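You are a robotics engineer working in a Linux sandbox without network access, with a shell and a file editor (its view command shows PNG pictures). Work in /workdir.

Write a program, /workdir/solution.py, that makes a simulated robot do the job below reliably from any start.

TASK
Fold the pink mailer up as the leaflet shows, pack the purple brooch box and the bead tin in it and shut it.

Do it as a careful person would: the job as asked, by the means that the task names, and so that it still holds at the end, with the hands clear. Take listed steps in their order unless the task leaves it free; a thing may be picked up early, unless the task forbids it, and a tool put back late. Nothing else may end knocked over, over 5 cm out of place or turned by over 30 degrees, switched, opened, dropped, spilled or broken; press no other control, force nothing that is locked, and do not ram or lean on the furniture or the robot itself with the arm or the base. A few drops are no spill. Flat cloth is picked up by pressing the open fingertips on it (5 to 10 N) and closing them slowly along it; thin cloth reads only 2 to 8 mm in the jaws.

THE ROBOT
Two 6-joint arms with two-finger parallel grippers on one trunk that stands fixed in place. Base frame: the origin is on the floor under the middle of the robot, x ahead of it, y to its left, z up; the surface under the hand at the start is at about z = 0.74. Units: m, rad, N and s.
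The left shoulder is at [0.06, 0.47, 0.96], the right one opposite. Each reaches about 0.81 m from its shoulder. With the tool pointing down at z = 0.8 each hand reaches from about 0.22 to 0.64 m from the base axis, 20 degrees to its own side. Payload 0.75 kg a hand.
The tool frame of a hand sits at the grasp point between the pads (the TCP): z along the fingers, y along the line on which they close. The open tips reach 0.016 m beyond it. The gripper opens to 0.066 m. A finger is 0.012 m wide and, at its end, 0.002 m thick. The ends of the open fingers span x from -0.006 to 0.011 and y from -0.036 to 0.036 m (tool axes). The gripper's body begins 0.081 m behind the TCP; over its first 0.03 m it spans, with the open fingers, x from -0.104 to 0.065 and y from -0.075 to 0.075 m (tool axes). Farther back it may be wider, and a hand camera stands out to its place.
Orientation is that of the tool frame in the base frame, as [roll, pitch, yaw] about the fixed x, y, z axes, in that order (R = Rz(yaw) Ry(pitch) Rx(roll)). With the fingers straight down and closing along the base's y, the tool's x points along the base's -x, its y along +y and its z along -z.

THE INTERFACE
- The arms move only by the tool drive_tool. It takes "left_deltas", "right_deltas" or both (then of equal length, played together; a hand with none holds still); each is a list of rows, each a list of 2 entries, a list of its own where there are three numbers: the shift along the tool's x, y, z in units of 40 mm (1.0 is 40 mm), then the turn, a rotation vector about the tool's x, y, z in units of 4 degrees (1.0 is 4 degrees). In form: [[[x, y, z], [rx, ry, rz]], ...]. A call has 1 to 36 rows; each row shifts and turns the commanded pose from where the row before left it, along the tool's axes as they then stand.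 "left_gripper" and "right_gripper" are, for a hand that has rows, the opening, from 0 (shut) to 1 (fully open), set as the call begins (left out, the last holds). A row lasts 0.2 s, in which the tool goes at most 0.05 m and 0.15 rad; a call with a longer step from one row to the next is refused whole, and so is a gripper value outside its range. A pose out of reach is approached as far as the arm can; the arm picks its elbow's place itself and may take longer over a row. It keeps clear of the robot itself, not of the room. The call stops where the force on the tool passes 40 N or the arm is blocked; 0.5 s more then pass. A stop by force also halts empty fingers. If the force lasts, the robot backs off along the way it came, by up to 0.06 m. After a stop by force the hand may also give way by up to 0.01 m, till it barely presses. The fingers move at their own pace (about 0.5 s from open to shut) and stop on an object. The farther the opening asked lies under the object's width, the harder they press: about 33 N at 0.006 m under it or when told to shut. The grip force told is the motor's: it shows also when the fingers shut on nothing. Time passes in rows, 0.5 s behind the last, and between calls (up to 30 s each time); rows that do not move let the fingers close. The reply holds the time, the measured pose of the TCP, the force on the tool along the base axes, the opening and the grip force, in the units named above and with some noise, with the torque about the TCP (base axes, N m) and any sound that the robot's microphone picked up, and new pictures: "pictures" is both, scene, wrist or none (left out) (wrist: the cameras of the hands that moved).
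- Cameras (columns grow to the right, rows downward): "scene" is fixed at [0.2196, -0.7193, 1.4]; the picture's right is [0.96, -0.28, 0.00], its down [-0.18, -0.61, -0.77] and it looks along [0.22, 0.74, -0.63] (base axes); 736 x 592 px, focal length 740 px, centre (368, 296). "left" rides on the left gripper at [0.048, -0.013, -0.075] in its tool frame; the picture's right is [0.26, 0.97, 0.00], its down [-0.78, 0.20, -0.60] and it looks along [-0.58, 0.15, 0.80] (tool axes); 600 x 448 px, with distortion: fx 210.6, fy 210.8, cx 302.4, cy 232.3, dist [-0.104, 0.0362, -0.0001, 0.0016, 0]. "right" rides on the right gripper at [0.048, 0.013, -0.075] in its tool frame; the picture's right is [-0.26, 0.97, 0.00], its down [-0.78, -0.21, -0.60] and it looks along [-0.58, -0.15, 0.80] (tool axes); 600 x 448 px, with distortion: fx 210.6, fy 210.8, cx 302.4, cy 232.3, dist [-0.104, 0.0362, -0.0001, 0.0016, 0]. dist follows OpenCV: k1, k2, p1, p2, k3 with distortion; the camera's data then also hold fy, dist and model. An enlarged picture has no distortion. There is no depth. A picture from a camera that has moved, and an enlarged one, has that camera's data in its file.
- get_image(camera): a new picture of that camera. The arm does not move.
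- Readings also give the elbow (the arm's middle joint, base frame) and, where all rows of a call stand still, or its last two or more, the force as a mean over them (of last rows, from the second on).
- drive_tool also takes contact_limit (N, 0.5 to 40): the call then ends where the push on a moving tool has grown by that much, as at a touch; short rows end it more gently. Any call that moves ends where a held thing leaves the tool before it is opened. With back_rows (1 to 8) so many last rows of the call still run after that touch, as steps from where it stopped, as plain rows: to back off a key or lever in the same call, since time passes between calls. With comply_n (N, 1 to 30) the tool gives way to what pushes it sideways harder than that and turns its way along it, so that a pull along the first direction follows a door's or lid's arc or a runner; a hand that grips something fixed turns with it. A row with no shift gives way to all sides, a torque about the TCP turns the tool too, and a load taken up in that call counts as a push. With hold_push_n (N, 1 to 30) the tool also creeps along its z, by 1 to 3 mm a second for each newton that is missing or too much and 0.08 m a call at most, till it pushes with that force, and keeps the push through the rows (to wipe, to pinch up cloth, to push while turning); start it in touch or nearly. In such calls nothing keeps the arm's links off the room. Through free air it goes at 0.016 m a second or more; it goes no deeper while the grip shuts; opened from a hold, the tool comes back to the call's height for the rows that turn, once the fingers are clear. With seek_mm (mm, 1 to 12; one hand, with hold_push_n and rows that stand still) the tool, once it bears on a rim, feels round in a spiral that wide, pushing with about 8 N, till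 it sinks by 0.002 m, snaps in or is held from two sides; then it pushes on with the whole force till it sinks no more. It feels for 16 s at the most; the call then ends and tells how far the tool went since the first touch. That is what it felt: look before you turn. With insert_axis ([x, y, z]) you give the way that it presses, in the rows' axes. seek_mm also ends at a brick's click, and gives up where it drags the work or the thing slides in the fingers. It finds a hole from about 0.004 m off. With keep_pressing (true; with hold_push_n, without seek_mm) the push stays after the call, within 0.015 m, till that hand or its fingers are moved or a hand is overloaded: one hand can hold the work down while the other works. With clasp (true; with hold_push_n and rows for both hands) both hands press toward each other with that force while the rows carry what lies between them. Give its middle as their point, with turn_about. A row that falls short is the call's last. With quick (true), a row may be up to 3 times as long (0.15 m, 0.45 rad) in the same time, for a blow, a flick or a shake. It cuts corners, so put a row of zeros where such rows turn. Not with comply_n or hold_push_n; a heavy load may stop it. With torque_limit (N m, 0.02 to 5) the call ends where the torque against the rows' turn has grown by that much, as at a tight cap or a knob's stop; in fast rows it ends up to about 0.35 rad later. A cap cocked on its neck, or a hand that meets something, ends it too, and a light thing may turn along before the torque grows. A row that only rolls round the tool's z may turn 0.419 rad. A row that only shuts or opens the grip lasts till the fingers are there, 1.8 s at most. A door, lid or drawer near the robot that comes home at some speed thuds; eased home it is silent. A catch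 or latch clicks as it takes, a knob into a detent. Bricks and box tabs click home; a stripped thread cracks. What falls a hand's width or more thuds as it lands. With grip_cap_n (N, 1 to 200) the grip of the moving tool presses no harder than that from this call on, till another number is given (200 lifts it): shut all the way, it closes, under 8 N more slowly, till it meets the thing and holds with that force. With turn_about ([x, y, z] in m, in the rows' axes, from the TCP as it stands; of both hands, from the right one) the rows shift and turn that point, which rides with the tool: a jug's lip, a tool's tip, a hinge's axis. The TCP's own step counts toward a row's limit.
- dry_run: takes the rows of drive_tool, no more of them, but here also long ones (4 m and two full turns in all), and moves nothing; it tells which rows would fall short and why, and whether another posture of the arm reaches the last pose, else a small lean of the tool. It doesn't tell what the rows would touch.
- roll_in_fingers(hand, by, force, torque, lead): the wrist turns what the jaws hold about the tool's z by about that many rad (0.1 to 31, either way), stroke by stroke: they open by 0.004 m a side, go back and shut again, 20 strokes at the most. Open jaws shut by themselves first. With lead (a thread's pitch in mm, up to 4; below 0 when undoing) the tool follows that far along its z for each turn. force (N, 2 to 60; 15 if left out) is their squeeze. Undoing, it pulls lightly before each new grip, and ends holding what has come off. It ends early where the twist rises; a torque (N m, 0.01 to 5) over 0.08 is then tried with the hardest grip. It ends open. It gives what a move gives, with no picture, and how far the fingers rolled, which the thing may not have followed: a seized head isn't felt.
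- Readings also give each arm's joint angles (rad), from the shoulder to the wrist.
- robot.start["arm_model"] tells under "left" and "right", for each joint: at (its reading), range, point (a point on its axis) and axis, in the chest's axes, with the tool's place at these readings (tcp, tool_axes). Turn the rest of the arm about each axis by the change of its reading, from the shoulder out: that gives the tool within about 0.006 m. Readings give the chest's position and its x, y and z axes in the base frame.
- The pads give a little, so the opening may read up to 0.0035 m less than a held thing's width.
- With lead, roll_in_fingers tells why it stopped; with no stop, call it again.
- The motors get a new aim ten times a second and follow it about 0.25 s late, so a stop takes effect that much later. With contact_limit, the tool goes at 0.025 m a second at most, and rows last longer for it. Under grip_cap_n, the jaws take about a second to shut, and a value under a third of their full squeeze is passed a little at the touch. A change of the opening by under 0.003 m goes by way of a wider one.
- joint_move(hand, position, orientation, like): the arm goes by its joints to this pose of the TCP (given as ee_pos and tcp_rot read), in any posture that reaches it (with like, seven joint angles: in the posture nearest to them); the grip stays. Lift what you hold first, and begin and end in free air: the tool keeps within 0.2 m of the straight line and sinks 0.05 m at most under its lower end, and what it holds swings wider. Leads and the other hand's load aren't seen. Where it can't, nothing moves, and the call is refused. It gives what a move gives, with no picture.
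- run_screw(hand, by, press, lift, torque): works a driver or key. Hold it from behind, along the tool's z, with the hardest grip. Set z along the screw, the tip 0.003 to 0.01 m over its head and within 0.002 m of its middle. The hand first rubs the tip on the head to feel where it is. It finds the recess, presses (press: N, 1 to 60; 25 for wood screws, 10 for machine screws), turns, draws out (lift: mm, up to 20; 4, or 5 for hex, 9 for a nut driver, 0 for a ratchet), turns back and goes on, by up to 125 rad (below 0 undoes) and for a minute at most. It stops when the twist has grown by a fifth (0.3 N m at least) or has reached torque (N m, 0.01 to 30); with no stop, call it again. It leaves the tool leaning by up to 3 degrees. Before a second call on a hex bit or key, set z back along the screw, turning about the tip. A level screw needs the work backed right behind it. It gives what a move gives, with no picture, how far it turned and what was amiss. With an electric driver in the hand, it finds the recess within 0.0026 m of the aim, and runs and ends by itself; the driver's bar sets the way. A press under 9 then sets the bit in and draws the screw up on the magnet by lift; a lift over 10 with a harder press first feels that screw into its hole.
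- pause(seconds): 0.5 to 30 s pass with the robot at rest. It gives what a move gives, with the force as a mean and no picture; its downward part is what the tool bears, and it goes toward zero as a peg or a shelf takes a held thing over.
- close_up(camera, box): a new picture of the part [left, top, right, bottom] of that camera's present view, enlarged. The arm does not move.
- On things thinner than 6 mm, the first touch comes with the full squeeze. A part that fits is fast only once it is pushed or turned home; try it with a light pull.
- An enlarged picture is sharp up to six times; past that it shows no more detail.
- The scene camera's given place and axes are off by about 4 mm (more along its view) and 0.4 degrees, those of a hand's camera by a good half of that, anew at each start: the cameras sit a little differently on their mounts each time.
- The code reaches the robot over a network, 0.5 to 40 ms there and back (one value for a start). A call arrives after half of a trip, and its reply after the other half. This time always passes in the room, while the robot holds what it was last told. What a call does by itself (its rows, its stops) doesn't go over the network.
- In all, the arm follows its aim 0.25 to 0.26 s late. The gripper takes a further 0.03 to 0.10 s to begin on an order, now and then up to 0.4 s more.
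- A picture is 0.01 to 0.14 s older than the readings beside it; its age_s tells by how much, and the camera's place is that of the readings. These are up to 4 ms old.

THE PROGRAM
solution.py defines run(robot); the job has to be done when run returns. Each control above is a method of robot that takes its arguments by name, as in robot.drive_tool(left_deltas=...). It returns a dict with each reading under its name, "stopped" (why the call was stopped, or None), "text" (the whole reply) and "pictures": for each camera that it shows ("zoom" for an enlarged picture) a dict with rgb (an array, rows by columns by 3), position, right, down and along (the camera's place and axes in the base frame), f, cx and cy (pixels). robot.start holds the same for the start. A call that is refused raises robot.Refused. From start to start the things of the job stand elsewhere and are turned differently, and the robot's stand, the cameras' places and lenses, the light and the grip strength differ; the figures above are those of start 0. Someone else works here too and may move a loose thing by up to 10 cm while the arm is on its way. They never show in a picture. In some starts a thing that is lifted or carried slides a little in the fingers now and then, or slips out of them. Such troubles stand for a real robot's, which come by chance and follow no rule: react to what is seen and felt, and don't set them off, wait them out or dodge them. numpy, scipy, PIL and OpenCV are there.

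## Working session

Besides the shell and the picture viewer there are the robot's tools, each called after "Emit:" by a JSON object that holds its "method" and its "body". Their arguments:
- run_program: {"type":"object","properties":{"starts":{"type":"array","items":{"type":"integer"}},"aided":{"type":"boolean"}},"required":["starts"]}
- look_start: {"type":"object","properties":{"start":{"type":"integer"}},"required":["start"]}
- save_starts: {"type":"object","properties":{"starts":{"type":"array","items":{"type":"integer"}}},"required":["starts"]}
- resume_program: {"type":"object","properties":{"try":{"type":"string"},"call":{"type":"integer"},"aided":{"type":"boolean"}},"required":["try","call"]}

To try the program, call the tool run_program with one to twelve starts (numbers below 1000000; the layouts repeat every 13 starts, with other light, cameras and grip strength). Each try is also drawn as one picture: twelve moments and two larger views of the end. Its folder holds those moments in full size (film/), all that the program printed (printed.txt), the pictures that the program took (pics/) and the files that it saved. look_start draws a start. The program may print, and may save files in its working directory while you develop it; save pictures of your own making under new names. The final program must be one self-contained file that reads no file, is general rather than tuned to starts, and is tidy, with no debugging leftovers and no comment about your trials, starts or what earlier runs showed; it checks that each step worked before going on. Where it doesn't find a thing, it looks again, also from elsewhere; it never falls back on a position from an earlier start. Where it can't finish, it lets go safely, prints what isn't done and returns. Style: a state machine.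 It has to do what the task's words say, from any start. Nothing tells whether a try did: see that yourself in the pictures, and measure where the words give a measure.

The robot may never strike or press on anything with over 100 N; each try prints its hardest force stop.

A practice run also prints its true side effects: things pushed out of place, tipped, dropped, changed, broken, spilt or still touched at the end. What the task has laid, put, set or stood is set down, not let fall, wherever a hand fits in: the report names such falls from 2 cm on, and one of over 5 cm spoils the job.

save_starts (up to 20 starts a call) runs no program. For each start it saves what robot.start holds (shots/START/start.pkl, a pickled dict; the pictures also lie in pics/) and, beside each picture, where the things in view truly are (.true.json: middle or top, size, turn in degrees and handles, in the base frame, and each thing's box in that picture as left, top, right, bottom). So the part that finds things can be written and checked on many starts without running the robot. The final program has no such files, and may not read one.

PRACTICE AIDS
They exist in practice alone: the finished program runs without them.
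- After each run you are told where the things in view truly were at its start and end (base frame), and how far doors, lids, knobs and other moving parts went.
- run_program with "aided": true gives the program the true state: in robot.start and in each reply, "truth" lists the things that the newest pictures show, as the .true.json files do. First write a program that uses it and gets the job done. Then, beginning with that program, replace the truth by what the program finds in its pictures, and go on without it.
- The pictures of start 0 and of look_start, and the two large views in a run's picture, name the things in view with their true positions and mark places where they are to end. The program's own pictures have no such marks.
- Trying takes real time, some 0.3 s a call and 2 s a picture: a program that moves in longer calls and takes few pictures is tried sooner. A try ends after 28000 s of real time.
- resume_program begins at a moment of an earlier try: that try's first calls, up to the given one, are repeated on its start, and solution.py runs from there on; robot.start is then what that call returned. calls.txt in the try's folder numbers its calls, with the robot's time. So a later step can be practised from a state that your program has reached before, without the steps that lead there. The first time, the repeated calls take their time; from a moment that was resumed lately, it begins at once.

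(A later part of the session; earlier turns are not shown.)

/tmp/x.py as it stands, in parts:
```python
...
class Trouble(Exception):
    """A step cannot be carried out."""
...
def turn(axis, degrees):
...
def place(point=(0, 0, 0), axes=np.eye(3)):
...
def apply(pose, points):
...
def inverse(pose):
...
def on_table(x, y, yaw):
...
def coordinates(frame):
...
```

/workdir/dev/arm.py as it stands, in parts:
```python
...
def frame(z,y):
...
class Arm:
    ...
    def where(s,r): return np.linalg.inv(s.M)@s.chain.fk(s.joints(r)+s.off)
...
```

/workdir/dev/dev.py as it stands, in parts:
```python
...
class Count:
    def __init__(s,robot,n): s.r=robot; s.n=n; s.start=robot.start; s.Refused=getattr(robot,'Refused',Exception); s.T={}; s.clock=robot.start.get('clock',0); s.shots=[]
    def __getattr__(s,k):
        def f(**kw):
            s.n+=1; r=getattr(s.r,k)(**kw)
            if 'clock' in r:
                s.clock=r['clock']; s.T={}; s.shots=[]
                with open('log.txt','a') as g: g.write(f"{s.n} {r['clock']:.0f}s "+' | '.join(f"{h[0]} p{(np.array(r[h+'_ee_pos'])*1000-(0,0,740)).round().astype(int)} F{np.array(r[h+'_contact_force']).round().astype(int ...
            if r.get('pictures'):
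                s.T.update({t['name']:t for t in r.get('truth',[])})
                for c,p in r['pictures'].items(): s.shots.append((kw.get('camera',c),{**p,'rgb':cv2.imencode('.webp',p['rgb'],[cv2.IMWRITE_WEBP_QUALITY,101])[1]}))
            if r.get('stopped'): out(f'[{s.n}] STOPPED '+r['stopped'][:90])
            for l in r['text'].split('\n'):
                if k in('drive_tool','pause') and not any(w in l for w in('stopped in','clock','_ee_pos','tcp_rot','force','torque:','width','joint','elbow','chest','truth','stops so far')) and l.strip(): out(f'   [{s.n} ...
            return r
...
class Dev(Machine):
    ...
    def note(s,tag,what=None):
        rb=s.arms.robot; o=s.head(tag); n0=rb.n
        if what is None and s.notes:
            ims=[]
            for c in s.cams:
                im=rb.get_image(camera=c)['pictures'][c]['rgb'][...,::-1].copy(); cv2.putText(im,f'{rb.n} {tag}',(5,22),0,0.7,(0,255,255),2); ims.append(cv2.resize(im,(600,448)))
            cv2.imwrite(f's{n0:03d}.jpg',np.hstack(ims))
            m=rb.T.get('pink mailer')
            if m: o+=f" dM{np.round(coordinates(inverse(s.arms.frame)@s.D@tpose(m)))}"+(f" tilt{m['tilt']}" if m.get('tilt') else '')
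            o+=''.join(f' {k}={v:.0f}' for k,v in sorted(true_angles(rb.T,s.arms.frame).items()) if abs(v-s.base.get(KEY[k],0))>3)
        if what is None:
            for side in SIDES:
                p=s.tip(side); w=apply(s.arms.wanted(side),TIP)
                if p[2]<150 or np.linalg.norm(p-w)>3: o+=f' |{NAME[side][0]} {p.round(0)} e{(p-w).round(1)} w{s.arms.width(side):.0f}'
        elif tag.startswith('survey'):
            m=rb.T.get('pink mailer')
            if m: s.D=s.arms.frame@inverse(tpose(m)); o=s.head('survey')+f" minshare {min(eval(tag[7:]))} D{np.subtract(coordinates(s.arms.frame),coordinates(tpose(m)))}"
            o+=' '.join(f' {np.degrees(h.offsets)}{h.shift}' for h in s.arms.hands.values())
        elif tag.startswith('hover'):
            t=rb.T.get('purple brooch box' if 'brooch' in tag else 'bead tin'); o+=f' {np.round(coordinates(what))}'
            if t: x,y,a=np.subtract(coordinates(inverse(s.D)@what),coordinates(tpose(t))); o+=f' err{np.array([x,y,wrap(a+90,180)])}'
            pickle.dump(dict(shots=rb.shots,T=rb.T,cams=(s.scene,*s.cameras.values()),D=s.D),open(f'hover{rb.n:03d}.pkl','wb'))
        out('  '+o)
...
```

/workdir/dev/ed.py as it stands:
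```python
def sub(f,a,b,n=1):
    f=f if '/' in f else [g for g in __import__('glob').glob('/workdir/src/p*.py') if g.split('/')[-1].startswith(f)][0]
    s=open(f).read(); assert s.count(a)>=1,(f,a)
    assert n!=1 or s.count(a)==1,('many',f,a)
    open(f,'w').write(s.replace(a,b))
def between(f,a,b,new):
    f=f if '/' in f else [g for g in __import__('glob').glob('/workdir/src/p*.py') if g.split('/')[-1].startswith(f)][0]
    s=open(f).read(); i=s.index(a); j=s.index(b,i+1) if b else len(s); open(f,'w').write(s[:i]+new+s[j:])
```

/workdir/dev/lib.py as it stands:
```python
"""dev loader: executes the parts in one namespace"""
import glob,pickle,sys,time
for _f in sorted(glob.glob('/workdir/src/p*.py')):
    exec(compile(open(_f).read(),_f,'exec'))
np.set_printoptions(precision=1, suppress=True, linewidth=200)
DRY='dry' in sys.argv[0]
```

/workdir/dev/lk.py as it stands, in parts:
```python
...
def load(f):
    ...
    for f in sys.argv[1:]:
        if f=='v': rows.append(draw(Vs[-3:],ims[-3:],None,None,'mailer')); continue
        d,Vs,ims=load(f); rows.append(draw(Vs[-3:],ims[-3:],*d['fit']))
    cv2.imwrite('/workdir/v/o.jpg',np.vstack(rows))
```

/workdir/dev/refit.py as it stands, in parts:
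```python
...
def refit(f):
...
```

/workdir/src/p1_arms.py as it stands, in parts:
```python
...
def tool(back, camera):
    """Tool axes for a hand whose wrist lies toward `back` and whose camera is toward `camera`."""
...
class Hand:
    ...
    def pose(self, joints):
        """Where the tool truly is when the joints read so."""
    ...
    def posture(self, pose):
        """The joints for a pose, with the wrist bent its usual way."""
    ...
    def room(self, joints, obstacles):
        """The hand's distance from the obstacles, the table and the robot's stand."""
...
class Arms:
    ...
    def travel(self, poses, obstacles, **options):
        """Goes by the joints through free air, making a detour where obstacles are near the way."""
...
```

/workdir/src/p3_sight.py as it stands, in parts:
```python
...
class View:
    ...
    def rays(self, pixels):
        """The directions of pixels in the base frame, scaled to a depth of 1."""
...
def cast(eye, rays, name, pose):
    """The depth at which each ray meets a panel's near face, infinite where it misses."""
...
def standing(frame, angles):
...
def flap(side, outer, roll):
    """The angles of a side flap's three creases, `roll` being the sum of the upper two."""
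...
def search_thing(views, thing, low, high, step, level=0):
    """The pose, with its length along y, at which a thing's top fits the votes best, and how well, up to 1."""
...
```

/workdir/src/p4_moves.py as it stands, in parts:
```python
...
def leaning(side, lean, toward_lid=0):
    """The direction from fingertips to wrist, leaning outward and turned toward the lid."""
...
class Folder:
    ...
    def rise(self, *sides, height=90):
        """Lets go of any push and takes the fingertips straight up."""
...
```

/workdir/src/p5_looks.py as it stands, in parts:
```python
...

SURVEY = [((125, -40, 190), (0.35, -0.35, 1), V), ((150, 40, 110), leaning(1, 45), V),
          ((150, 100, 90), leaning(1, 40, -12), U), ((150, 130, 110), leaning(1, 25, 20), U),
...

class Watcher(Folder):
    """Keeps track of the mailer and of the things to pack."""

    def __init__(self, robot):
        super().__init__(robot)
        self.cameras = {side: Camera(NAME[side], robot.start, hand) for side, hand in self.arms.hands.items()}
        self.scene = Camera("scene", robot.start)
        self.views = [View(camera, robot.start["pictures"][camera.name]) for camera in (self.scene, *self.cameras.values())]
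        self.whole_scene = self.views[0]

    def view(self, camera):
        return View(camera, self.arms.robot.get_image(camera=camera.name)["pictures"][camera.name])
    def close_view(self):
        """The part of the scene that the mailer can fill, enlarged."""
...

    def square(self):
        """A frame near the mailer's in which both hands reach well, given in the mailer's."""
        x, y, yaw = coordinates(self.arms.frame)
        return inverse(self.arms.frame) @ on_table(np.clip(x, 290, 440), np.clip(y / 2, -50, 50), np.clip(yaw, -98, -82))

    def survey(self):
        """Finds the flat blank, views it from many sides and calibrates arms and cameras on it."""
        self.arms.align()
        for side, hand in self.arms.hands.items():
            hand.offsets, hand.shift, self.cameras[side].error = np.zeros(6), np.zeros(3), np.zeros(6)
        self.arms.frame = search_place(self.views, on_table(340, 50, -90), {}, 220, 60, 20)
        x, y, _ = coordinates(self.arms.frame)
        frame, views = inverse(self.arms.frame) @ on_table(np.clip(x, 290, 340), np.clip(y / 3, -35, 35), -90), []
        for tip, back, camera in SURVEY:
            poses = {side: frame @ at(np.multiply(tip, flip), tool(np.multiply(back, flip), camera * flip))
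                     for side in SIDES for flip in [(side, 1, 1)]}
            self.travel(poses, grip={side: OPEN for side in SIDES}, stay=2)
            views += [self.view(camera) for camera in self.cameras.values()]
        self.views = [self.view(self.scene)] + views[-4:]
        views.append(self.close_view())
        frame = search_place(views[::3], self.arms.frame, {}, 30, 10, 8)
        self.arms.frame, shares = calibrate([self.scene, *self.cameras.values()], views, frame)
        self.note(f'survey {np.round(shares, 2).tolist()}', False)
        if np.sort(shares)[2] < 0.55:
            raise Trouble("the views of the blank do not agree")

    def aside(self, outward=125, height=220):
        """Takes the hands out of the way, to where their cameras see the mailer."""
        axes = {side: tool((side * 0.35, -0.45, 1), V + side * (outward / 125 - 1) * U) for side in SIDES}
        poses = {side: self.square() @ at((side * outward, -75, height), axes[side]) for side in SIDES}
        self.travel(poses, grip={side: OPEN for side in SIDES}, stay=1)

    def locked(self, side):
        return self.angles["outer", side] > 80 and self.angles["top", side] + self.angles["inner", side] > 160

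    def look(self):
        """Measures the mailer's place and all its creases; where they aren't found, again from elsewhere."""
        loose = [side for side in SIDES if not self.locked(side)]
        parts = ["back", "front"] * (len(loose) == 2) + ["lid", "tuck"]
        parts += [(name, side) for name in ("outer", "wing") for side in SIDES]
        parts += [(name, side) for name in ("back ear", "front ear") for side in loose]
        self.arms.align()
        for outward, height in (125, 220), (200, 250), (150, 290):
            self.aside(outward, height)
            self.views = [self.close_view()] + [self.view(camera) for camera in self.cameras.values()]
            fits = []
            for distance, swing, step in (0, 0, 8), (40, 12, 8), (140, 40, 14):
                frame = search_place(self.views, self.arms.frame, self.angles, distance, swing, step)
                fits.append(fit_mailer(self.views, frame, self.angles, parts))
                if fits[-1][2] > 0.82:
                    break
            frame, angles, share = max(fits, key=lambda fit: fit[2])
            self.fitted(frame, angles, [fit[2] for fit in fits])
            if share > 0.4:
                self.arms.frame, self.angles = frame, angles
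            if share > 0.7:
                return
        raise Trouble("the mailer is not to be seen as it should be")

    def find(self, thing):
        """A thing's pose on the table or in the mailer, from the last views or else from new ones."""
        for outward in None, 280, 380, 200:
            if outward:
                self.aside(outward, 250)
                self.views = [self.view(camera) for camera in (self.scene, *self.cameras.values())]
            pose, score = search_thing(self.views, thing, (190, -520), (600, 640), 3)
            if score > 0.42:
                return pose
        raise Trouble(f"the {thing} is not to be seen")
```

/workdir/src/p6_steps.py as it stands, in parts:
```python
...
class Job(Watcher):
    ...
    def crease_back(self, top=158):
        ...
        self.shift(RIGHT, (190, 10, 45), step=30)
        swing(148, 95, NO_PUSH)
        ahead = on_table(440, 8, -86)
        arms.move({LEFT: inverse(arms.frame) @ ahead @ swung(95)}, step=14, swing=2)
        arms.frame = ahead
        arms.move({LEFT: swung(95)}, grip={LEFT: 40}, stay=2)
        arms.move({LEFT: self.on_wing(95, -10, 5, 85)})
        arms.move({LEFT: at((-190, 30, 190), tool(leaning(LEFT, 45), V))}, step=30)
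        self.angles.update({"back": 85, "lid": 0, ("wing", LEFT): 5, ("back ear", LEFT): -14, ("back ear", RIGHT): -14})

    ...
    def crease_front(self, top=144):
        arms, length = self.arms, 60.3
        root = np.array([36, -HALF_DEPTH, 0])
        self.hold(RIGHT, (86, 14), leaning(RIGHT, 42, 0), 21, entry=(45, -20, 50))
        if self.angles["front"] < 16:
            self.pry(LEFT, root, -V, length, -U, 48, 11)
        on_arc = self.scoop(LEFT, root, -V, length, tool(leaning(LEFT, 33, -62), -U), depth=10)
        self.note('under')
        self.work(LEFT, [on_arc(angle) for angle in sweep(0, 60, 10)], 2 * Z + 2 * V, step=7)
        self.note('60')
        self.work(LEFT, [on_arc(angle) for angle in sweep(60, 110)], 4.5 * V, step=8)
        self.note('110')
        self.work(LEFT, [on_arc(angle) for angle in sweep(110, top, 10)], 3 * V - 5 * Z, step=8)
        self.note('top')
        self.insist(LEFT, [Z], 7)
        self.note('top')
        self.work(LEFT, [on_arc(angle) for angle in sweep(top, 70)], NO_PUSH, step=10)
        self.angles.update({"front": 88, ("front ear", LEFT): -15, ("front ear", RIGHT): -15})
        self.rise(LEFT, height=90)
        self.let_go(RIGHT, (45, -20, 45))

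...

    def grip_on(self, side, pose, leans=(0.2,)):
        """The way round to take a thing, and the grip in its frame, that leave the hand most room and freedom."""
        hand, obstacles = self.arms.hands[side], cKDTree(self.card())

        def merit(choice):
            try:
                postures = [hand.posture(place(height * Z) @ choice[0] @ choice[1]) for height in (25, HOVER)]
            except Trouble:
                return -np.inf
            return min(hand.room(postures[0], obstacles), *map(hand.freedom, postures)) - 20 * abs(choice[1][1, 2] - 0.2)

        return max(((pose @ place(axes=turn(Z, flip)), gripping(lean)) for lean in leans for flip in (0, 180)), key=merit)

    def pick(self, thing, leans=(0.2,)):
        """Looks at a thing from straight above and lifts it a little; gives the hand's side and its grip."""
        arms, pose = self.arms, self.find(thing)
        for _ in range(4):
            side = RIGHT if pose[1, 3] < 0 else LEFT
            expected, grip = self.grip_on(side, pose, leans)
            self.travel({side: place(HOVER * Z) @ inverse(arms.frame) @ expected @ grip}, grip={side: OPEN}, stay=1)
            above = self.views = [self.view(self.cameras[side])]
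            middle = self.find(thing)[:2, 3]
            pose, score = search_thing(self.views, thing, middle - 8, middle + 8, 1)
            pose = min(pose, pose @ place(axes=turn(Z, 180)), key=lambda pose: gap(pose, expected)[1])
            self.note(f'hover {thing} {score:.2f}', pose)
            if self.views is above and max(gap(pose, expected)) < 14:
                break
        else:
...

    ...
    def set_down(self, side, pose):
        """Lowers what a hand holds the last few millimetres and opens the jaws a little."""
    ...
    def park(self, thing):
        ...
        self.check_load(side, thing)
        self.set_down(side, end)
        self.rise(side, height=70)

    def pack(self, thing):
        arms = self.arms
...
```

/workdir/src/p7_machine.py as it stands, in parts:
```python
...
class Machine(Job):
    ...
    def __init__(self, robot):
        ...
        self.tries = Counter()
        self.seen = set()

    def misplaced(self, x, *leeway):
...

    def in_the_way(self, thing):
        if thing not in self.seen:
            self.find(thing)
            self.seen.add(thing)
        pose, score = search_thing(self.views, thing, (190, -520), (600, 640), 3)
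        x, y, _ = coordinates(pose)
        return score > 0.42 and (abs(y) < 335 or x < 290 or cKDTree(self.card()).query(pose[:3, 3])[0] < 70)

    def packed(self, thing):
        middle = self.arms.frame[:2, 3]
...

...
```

```bash
cd /workdir && cat > dev/vp.py <<'E'
from lk import *
d,Vs,ims=load('/workdir/runs/062_start0/look239.pkl')
v=Vs[-1]; im=ims[-1]; hand=v.camera.hand
mask=(im.max(2)<75)&(np.arange(448)[:,None]>165)
base=np.where(mask[...,None],40,200).astype(np.uint8).repeat(3,2)
st1={'back':84,'front':86,**{(n,s):-15 for n in('back ear','front ear') for s in SIDES}}
st2={'back':84,'front':86,**{(n,s):90 for n in('back ear','front ear') for s in SIDES},**flap(1,90,180),**flap(-1,45,110),('wing',1):45,('wing',-1):45,'tuck':50}
def show(frame,tip,back,cam,ang):
    P=frame@at(tip,tool(back,np.array(cam,float))); v.joints=hand.posture(P); o=base.copy()
    eye=v.pose()[:3,3]; ys,xs=np.mgrid[0:448:2,0:600:2]; rays=np.float32(v.rays(np.c_[xs.ravel(),ys.ravel()].astype(float)).T)
    S=standing(frame,ang); D=np.array([cast(eye,rays,n,p) for n,p in S.items()]); lab=np.where(D.min(0)<np.inf,D.argmin(0),-1).reshape(ys.shape)
    lab=cv2.resize(lab.astype(np.int16),(600,448),interpolation=cv2.INTER_NEAREST); col=np.random.RandomState(1).randint(60,255,(30,3))
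    o[(lab>=0)&~mask]=col[lab][(lab>=0)&~mask]
    card=cKDTree(np.vstack([apply(p,FILLING[n]) for n,p in S.items()]))
    cv2.putText(o,f'{apply(inverse(frame),eye).round()} q{np.degrees(v.joints).round().astype(int)} r{hand.room(v.joints,card):.0f}',(5,440),0,0.55,(0,255,255),2)
    return o
F=on_table(425,0,-90); rows=[]
for c in eval(sys.argv[1]): rows.append(np.hstack([show(F,*c,st1),show(F,*c,st2),show(on_table(330,0,-90),*c,{})]))
cv2.imwrite('/workdir/v/o.jpg',cv2.resize(np.vstack(rows),None,fx=.75,fy=.75))
E
python dev/vp.py "[((190,-25,170),(0.55,-0.2,1),(0,1,0)),((190,-25,170),(0.6,-0.25,1),(-0.35,1,0)),((130,-130,170),(0.3,-0.75,1),(0,1,0)),((200,0,150),(0.3,0,1),(-1,0,0))]"
```

```text
Traceback (most recent call last):
  File "/workdir/dev/vp.py", line 18, in <module>
    for c in eval(sys.argv[1]): rows.append(np.hstack([show(F,*c,st1),show(F,*c,st2),show(on_table(330,0,-90),*c,{})]))
                                                                                     ~~~~^^^^^^^^^^^^^^^^^^^^^^^^^^^
  File "/workdir/dev/vp.py", line 9, in show
    P=frame@at(tip,tool(back,np.array(cam,float))); v.joints=hand.posture(P); o=base.copy()
                                                             ~~~~~~~~~~~~^^^
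  File "/workdir/src/p1_arms.py", line 101, in posture
    return self.solve(pose, wrap(joints, 2 * np.pi))
           ~~~~~~~~~~^^^^^^^^^^^^^^^^^^^^^^^^^^^^^^^
  File "/workdir/src/p1_arms.py", line 93, in solve
    raise Trouble(f"the {self.name} arm cannot take the joint angles {np.degrees(joints).round()}")
lib.Trouble: the right arm cannot take the joint angles [  40.   -7.  132.   29.   31. -178.]
```

View /workdir/v/o.jpg

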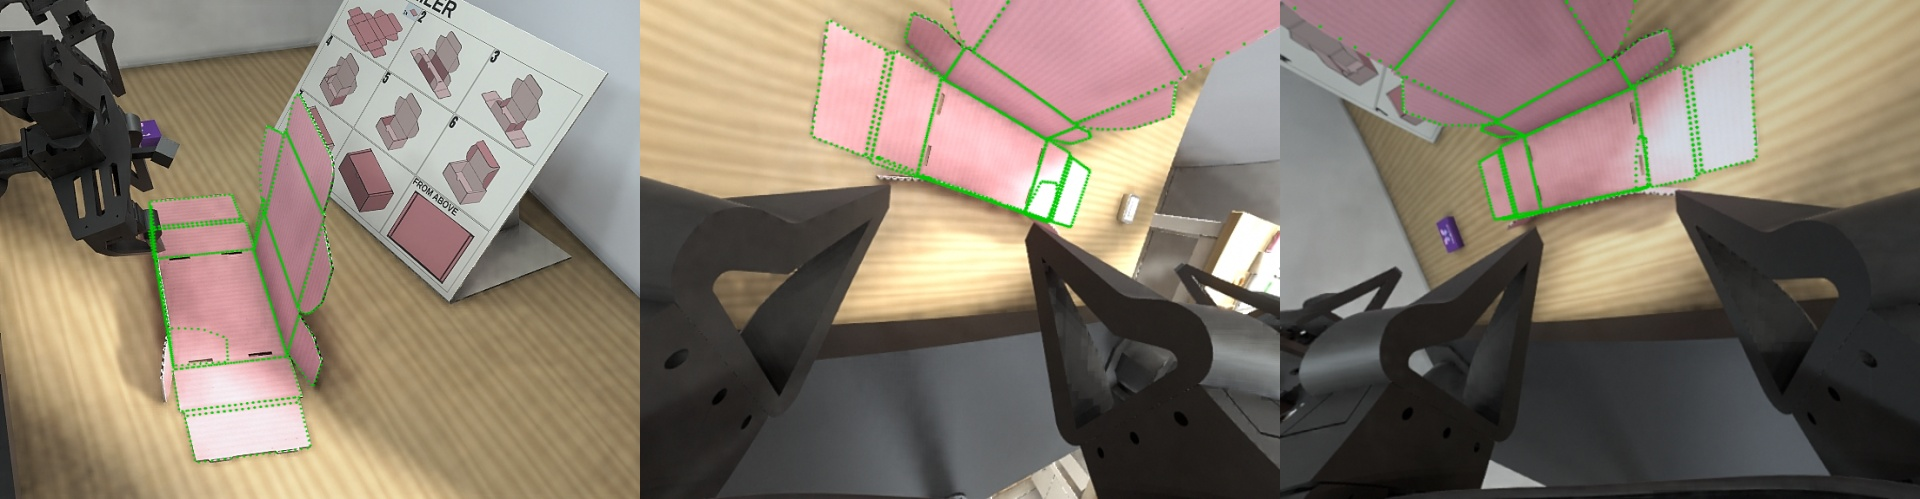

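```bash
cd /workdir && sed -i 's/v.joints=hand.posture(P); o=base.copy()/o=base.copy()\n    try: v.joints=hand.posture(P)\n    except Trouble: return o/' dev/vp.py && python dev/vp.py "[((235,0,150),(0.3,0,1),(-1,0,0)),((250,-10,160),(0.45,-0.1,1),(-1,0,0)),((150,-140,150),(0.3,-0.45,1),(-0.7,1,0)),((170,-120,170),(0.35,-0.35,1),(-1,0.8,0))]"
```

```text
(no output)
```

View /workdir/v/o.jpg

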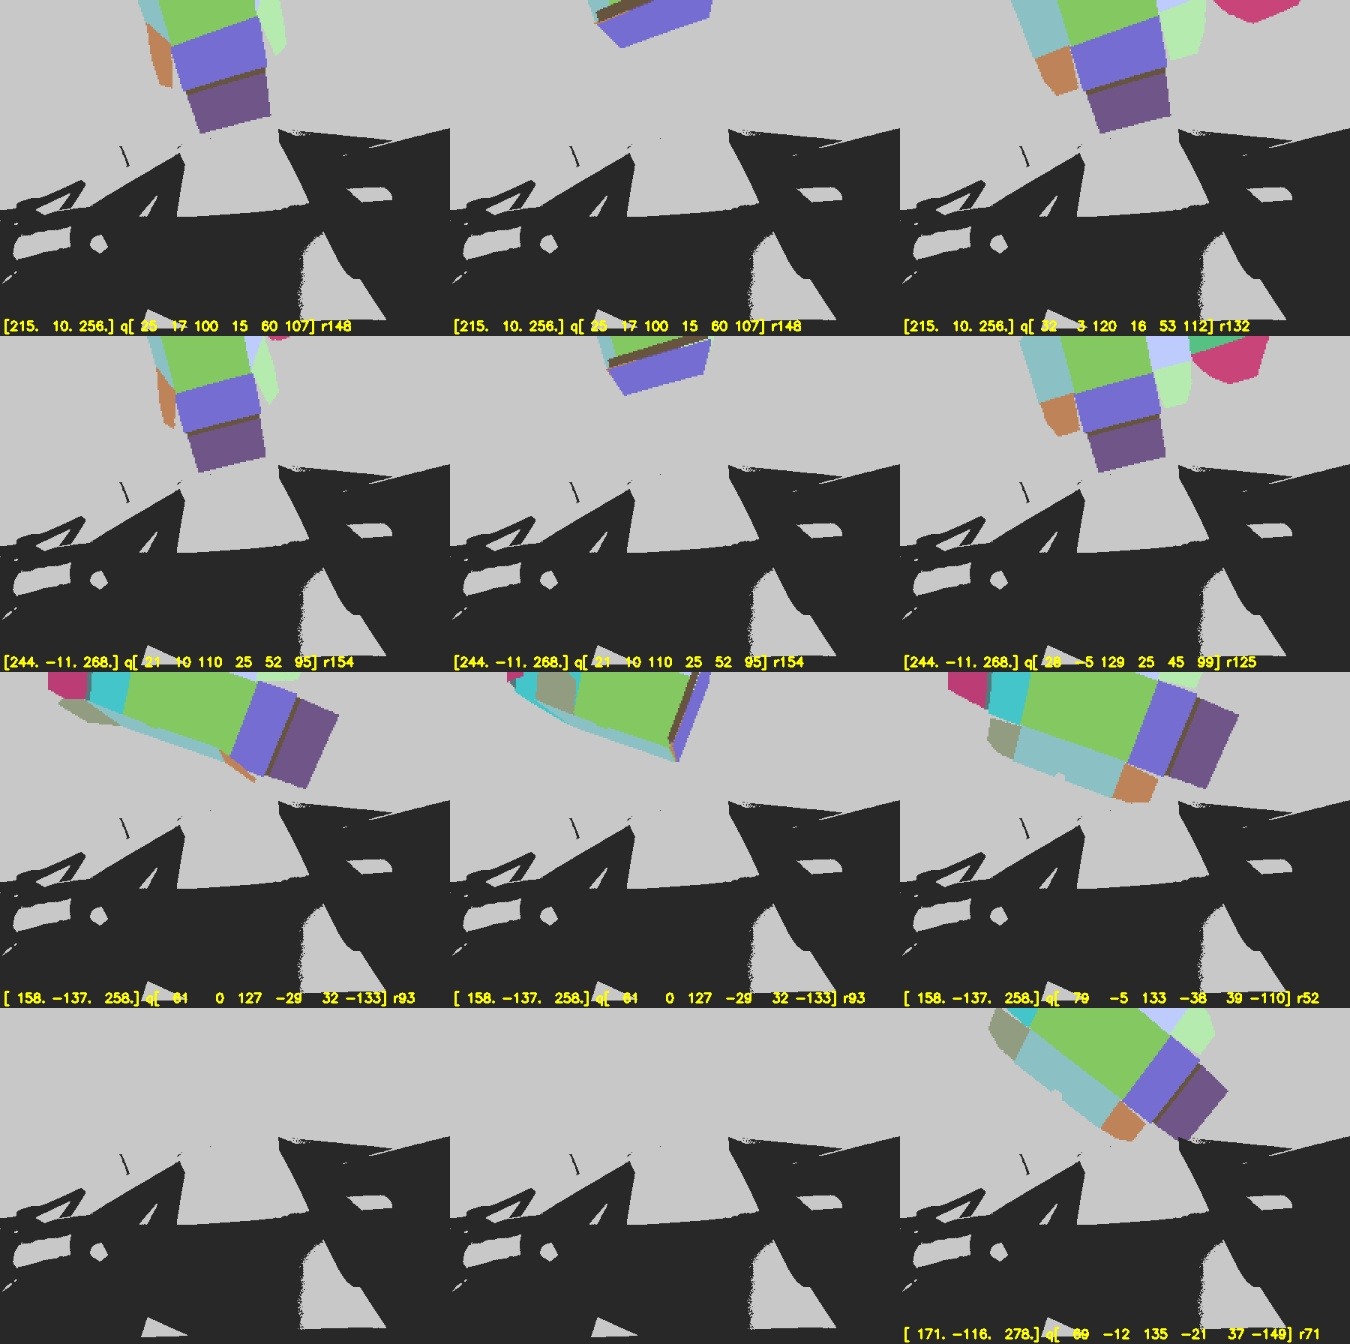

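```bash
cd /workdir && python dev/vp.py "[((185,-5,185),(0.45,0,1),(1,0,0)),((175,-10,200),(0.3,-0.05,1),(1,0,0)),((140,-105,200),(0.15,-0.55,1),(0.3,-1,0)),((150,-100,215),(0.2,-0.7,1),(0.0,-1,0))]"
```

```text
(no output)
```

View /workdir/v/o.jpg

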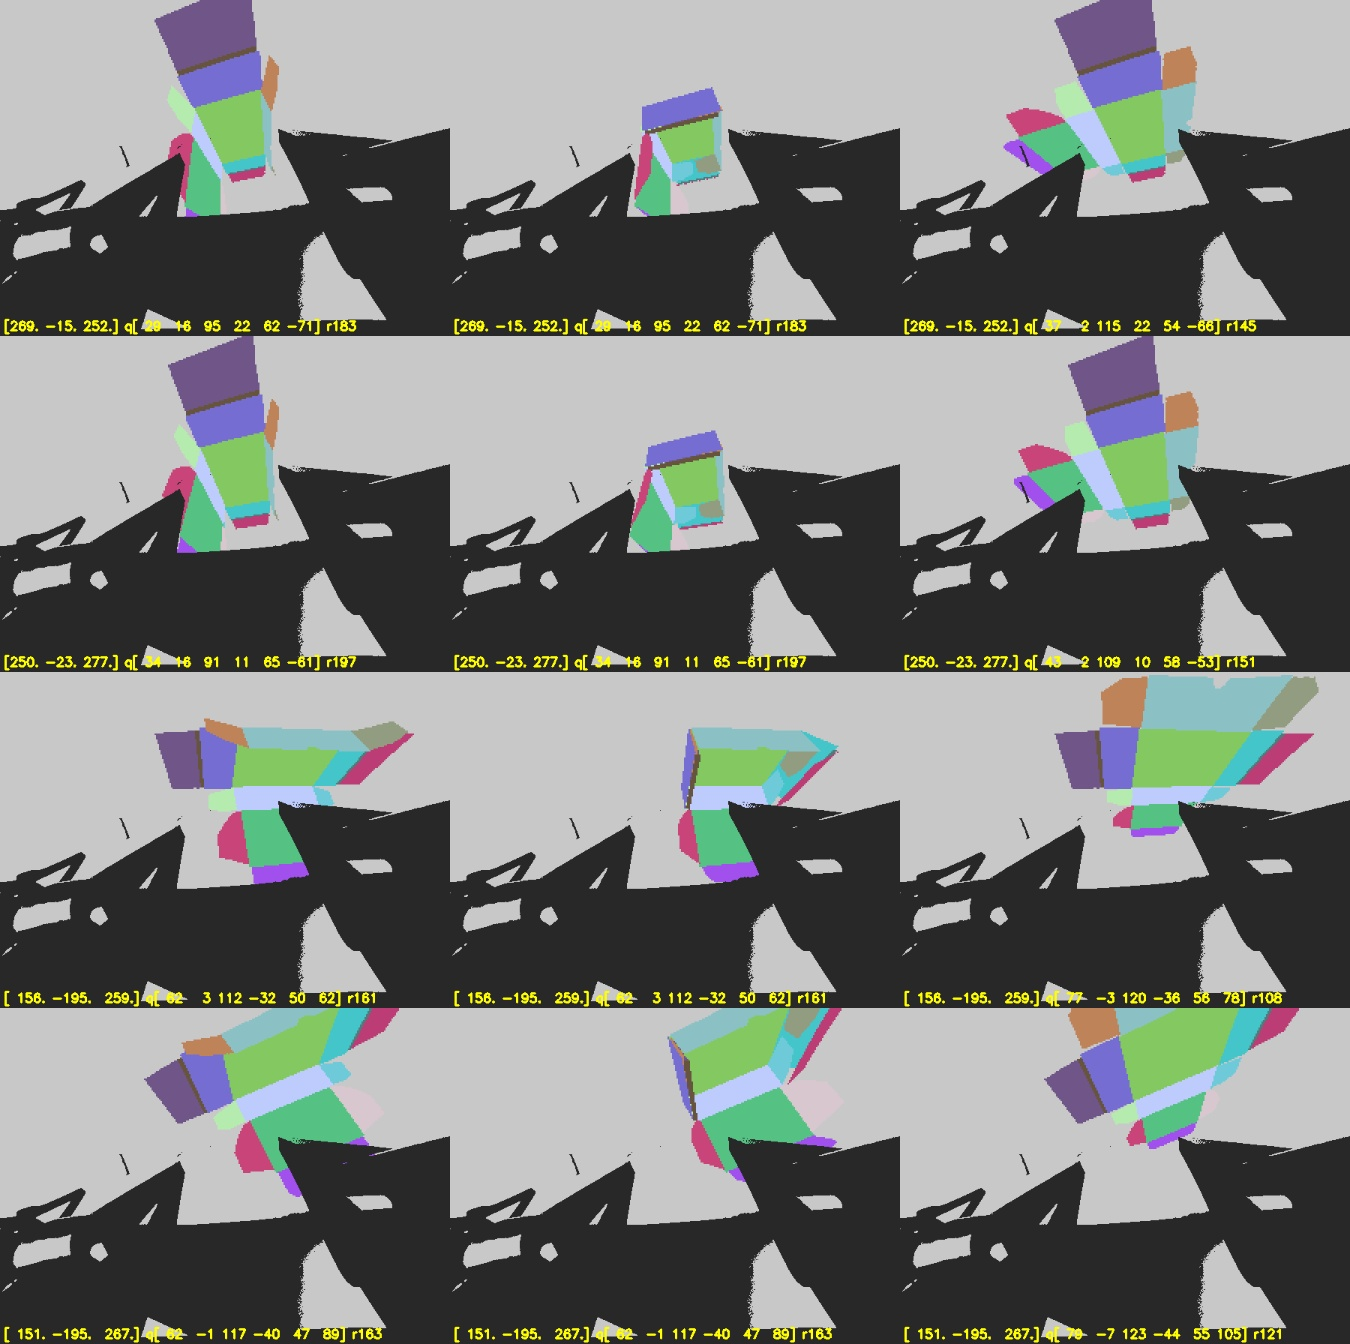

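```bash
cd /workdir && python - <<'E'
import sys; sys.path.insert(0,'/workdir/dev')
from ed import *
between('p5','SURVEY = ','class Watcher','''# Viewpoints of the right hand: fingertips, way to the wrist, way to the camera. The left hand mirrors them.
SURVEY = [((125, -40, 190), (0.35, -0.35, 1), V), ((150, 40, 110), leaning(1, 45), V),
          ((150, 100, 90), leaning(1, 40, -12), U), ((150, 130, 110), leaning(1, 25, 20), U),
          ((120, 140, 120), leaning(1, 20, 30), -V), ((150, 20, 100), leaning(1, 48, -12), -V),
          ((130, 20, 130), leaning(1, 12, -50), -V), ((160, 0, 120), leaning(1, 20, -40), U),
          ((270, -20, 190), (0.2, -0.2, 1), V + U)]
LOOKS = [[((190, 8, 185), (0.45, 0, 1), U), ((140, -105, 200), (0.15, -0.6, 1), 0.3 * U - V)],
         [((230, -40, 200), (0.45, -0.2, 1), U - 0.5 * V), ((125, -75, 230), (0.35, -0.45, 1), V)],
         [((220, 25, 260), (0.4, 0, 1), U), ((190, -90, 290), (0.2, -0.4, 1), 0.6 * U - V)]]
SEARCHES = [((320, -30, 220), (0.1, -0.35, 1), -V), ((280, -40, 240), (0.35, -0.45, 1), V + 1.2 * U),
            ((420, 30, 250), (0.1, -0.1, 1), -V), ((150, -60, 250), (0.35, -0.45, 1), V)]


''')
between('p5','    def square(','    def survey(','''    def views_from(self, frame, viewpoint):
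        """Takes both hands to a viewpoint that is given in `frame`, and a picture with each."""
        poses = {}
        for side in SIDES:
            tip, back, camera = np.multiply(viewpoint, (side, 1, 1))
            poses[side] = inverse(self.arms.frame) @ frame @ at(tip, tool(back, camera))
        self.travel(poses, grip={side: OPEN for side in SIDES}, stay=2)
        return [self.view(camera) for camera in self.cameras.values()]

''')
between('p5','        frame, views = inverse(self.arms.frame) @ on_table','        self.views = [self.view(self.scene)] + views[-4:]','''        frame = on_table(np.clip(x, 290, 340), np.clip(y / 3, -35, 35), -90)
        views = [view for viewpoint in SURVEY for view in self.views_from(frame, viewpoint)]
''')
between('p5','    def aside(','    def locked(','')
between('p5','        for outward, height in (125, 220)','            fits = []','''        for viewpoints in LOOKS:
            x, y, yaw = coordinates(self.arms.frame)
            frame = on_table(np.clip(x, 340, 440), np.clip(y / 2, -50, 50), np.clip(yaw, -98, -82))
            self.views = [view for viewpoint in viewpoints for view in self.views_from(frame, viewpoint)]
            self.views.append(self.close_view())
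''')
between('p5','    def find(',None,'''    def sighted(self, thing):
        """Whether the last views show a thing; its pose is noted."""
        pose, score = search_thing(self.views, thing, (150, -560), (640, 640), 3)
        if score > 0.42:
            self.places[thing] = pose
        return score > 0.42

    def find(self, thing):
        """A thing's pose, from the last views or else from new ones."""
        viewpoints = iter(SEARCHES)
        while not self.sighted(thing):
            viewpoint = next(viewpoints, None)
            if viewpoint is None:
                raise Trouble(f"the {thing} is not to be seen")
            self.views = self.views_from(on_table(330, 0, -90), viewpoint) + [self.view(self.scene)]
        return self.places[thing]
''')
sub('p5','        self.whole_scene = self.views[0]\n','        self.whole_scene = self.views[0]\n        self.places = {}\n')
sub('p5','''        self.note(f'survey {np.round(shares, 2).tolist()}', False)
        if np.sort(shares)[2] < 0.55:
            raise Trouble("the views of the blank do not agree")
''','''        self.note(f'survey {np.round(shares, 2).tolist()}', False)
        if np.sort(shares)[2] < 0.55:
            raise Trouble("the views of the blank do not agree")
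        for thing in THINGS:
            self.find(thing)
''')
between('p7','    def in_the_way(','    def packed(','''    def in_the_way(self, thing):
        self.sighted(thing)
        x, y, z = self.places[thing][:3, 3]
        return abs(y) < 335 or x < 290 or cKDTree(self.card()).query((x, y, z))[0] < 70

''')
sub('p7','        self.seen = set()\n','')
sub('p6','arms, pose = self.arms, self.find(thing)','arms, pose = self.arms, self.places[thing]')
sub('p6','''        self.set_down(side, end)
        self.rise(side, height=70)
''','''        self.set_down(side, end)
        self.places[thing] = place(spot, turn(Z, 90))
        self.rise(side, height=70)
''')
sub('p6','def grip_on(self, side, pose, leans=(0.2,)):','def grip_on(self, side, pose, leans=(0.2,)):')
f='/workdir/dev/dev.py'
sub(f,"for c in s.cams:","for c in ('scene','right' if s.arms.hands[LEFT].push[2]<-12 else 'left'):")
sub(f,"s.clock=r['clock']; s.T={}; s.shots=[]","s.clock=r['clock']; s.keep=s.keep and sys._getframe(2).f_code.co_name=='play' and 'views_from' in [sys._getframe(i).f_code.co_name for i in range(3,7)]\n                if not s.keep: s.T={}; s.shots=[]")
sub(f,"s.shots=[]\n    def __getattr__","s.shots=[]; s.keep=False\n    def __getattr__")
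sub(f,"            if r.get('pictures'):\n","            if r.get('pictures'):\n                s.keep='views_from' in [sys._getframe(i).f_code.co_name for i in range(1,4)]\n")
sub('/workdir/dev/lk.py','Vs[-3:],ims[-3:]','Vs[-5:],ims[-5:]',0)
sub('/workdir/dev/lk.py','W=640','W=400')
sub('/workdir/dev/refit.py','[-3:]','[-5:]',0)
sub('/workdir/dev/refit.py','520','400',0)
E
sed -n 1,200p dev/fake.py
```

```text
from view import *
import view
class Fake:
    """follows the wanted joints exactly and reports what the hands come near"""
    def __init__(s): s.start=START; s.n=0; s.t=0; s.w={-1:66,1:66}; s.rows={-1:[],1:[]}; s.pts={}; s.out=[]
    def read(s):
        r={'stopped':None,'text':'','clock':s.t}
        for side,h in s.job.arms.hands.items():
            P=h.chain(h.joints)[0]; q=np.zeros(7); q[JOINTS]=h.joints; n=NAME[side]
            r.update({n+'_ee_pos':P[:3,3]/1000,n+'_tcp_rot':Rotation.from_matrix(P[:3,:3]).as_euler('xyz'),n+'_joint angles':q,n+'_width':s.w[side]/1000})
        return r
    def pause(s,seconds): s.t+=seconds; s.n+=1; return s.read()
    def drive_tool(s,**kw):
        s.n+=1; job=s.job; M=job.arms.frame; T={n:cKDTree(p) for n,p in panelpts(job.angles).items()}; near={}; n=0; Q={}
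        def rec(k,d,lim=7):
            if d<lim: near[k]=min(d,near.get(k,99))
        for side in SIDES:
            rows=kw.get(NAME[side]+'_deltas',[]); n=max(n,len(rows))
            if NAME[side]+'_gripper' in kw: s.w[side]=66*kw[NAME[side]+'_gripper']
            for a,b in rows:
                if np.linalg.norm(a)*40>50 or np.linalg.norm(b)*4>8.59: print('ROW TOO LONG',s.n,side,rows.index([a,b]),len(rows),np.array(a)*40,np.array(b)*4)
            Q[side]=s.rows[side]; s.rows[side]=[]
        HP={side:handpts(s.w[side]) for side in SIDES}
        for i in range(max(map(len,Q.values()))):
            W={}
            for side in SIDES:
                h=job.arms.hands[side]; q=Q[side][i] if Q[side] else h.joints; P=inverse(M)@h.pose(q); c='LR'[side>0]
                W[side]={k:apply(P,p) for k,p in HP[side].items()}
                if not Q[side]: continue
                rec(c+' pitch',np.degrees(abs(q[4])),18); rec(c+' limit',np.degrees(min((q-h.limits[:,0]).min(),(h.limits[:,1]-q).min())),6); rec(c+' elbow',np.degrees(q[2]),42)
                for k,p in W[side].items():
                    for nn,t in T.items():
                        if k=='finger' and abs(job.angles.get(nn,0))<3 and t.data[:,2].max()<4: continue
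                        rec(f'{c}{k}/{nm(nn)}',t.query(p,distance_upper_bound=12)[0].min()-1.4)
                    if k!='finger': rec(f'{c}{k}/table',p[:,2].min())
                    w_=apply(M,p); rec(f'{c}{k}/platform',np.hypot(np.maximum(w_[:,0]-178,0),np.maximum(w_[:,2]-833,0)).min(),12)
                    rec(f'{c}{k}/leaflet',(600+(w_[:,2]-740)*0.6-w_[:,0]).min(),10)
            rec('hands',cKDTree(np.vstack(list(W[-1].values()))).query(np.vstack(list(W[1].values())),distance_upper_bound=30)[0].min(),20)
        s.t+=0.2*n+0.5
        if near:
            f=sys._getframe(); L=[]
            while f:
                if 'p6_' in f.f_code.co_filename or 'p5_' in f.f_code.co_filename: L.append(f'{f.f_code.co_name}:{f.f_lineno}')
                f=f.f_back
            print(f'{s.t:.0f}s','>'.join(L[::-1][:2]),' '.join(f'{k}={v:.0f}' for k,v in near.items()))
        return s.read()
class Dry(Job):
    def note(s,tag,cams=None): pass
    def look(s,tag=''): pass
    def land(s,side,spot,axes,level,tip=TIP): super().land(side,spot,axes,level,tip); return level
    def draw(s,tag,**angles):
        a=s.arms; check(tag,{k:(a.wanted(k),a.robot.w[k]) for k in SIDES},{**s.angles,**angles.get('a',{})},a.frame[0,3],a.frame[1,3],out=a.robot.out)
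def dry(x0,angles={}):
    f=Fake(); j=Dry(f); f.job=j; j.arms.frame=on_table(x0,0,-90); j.angles.update(angles)
    for side,h in j.arms.hands.items():
        def row(q,F,h=h,side=side): f.rows[side].append(q); return Hand.aim_at(h,q,F)
        h.aim_at=row
    return j
```

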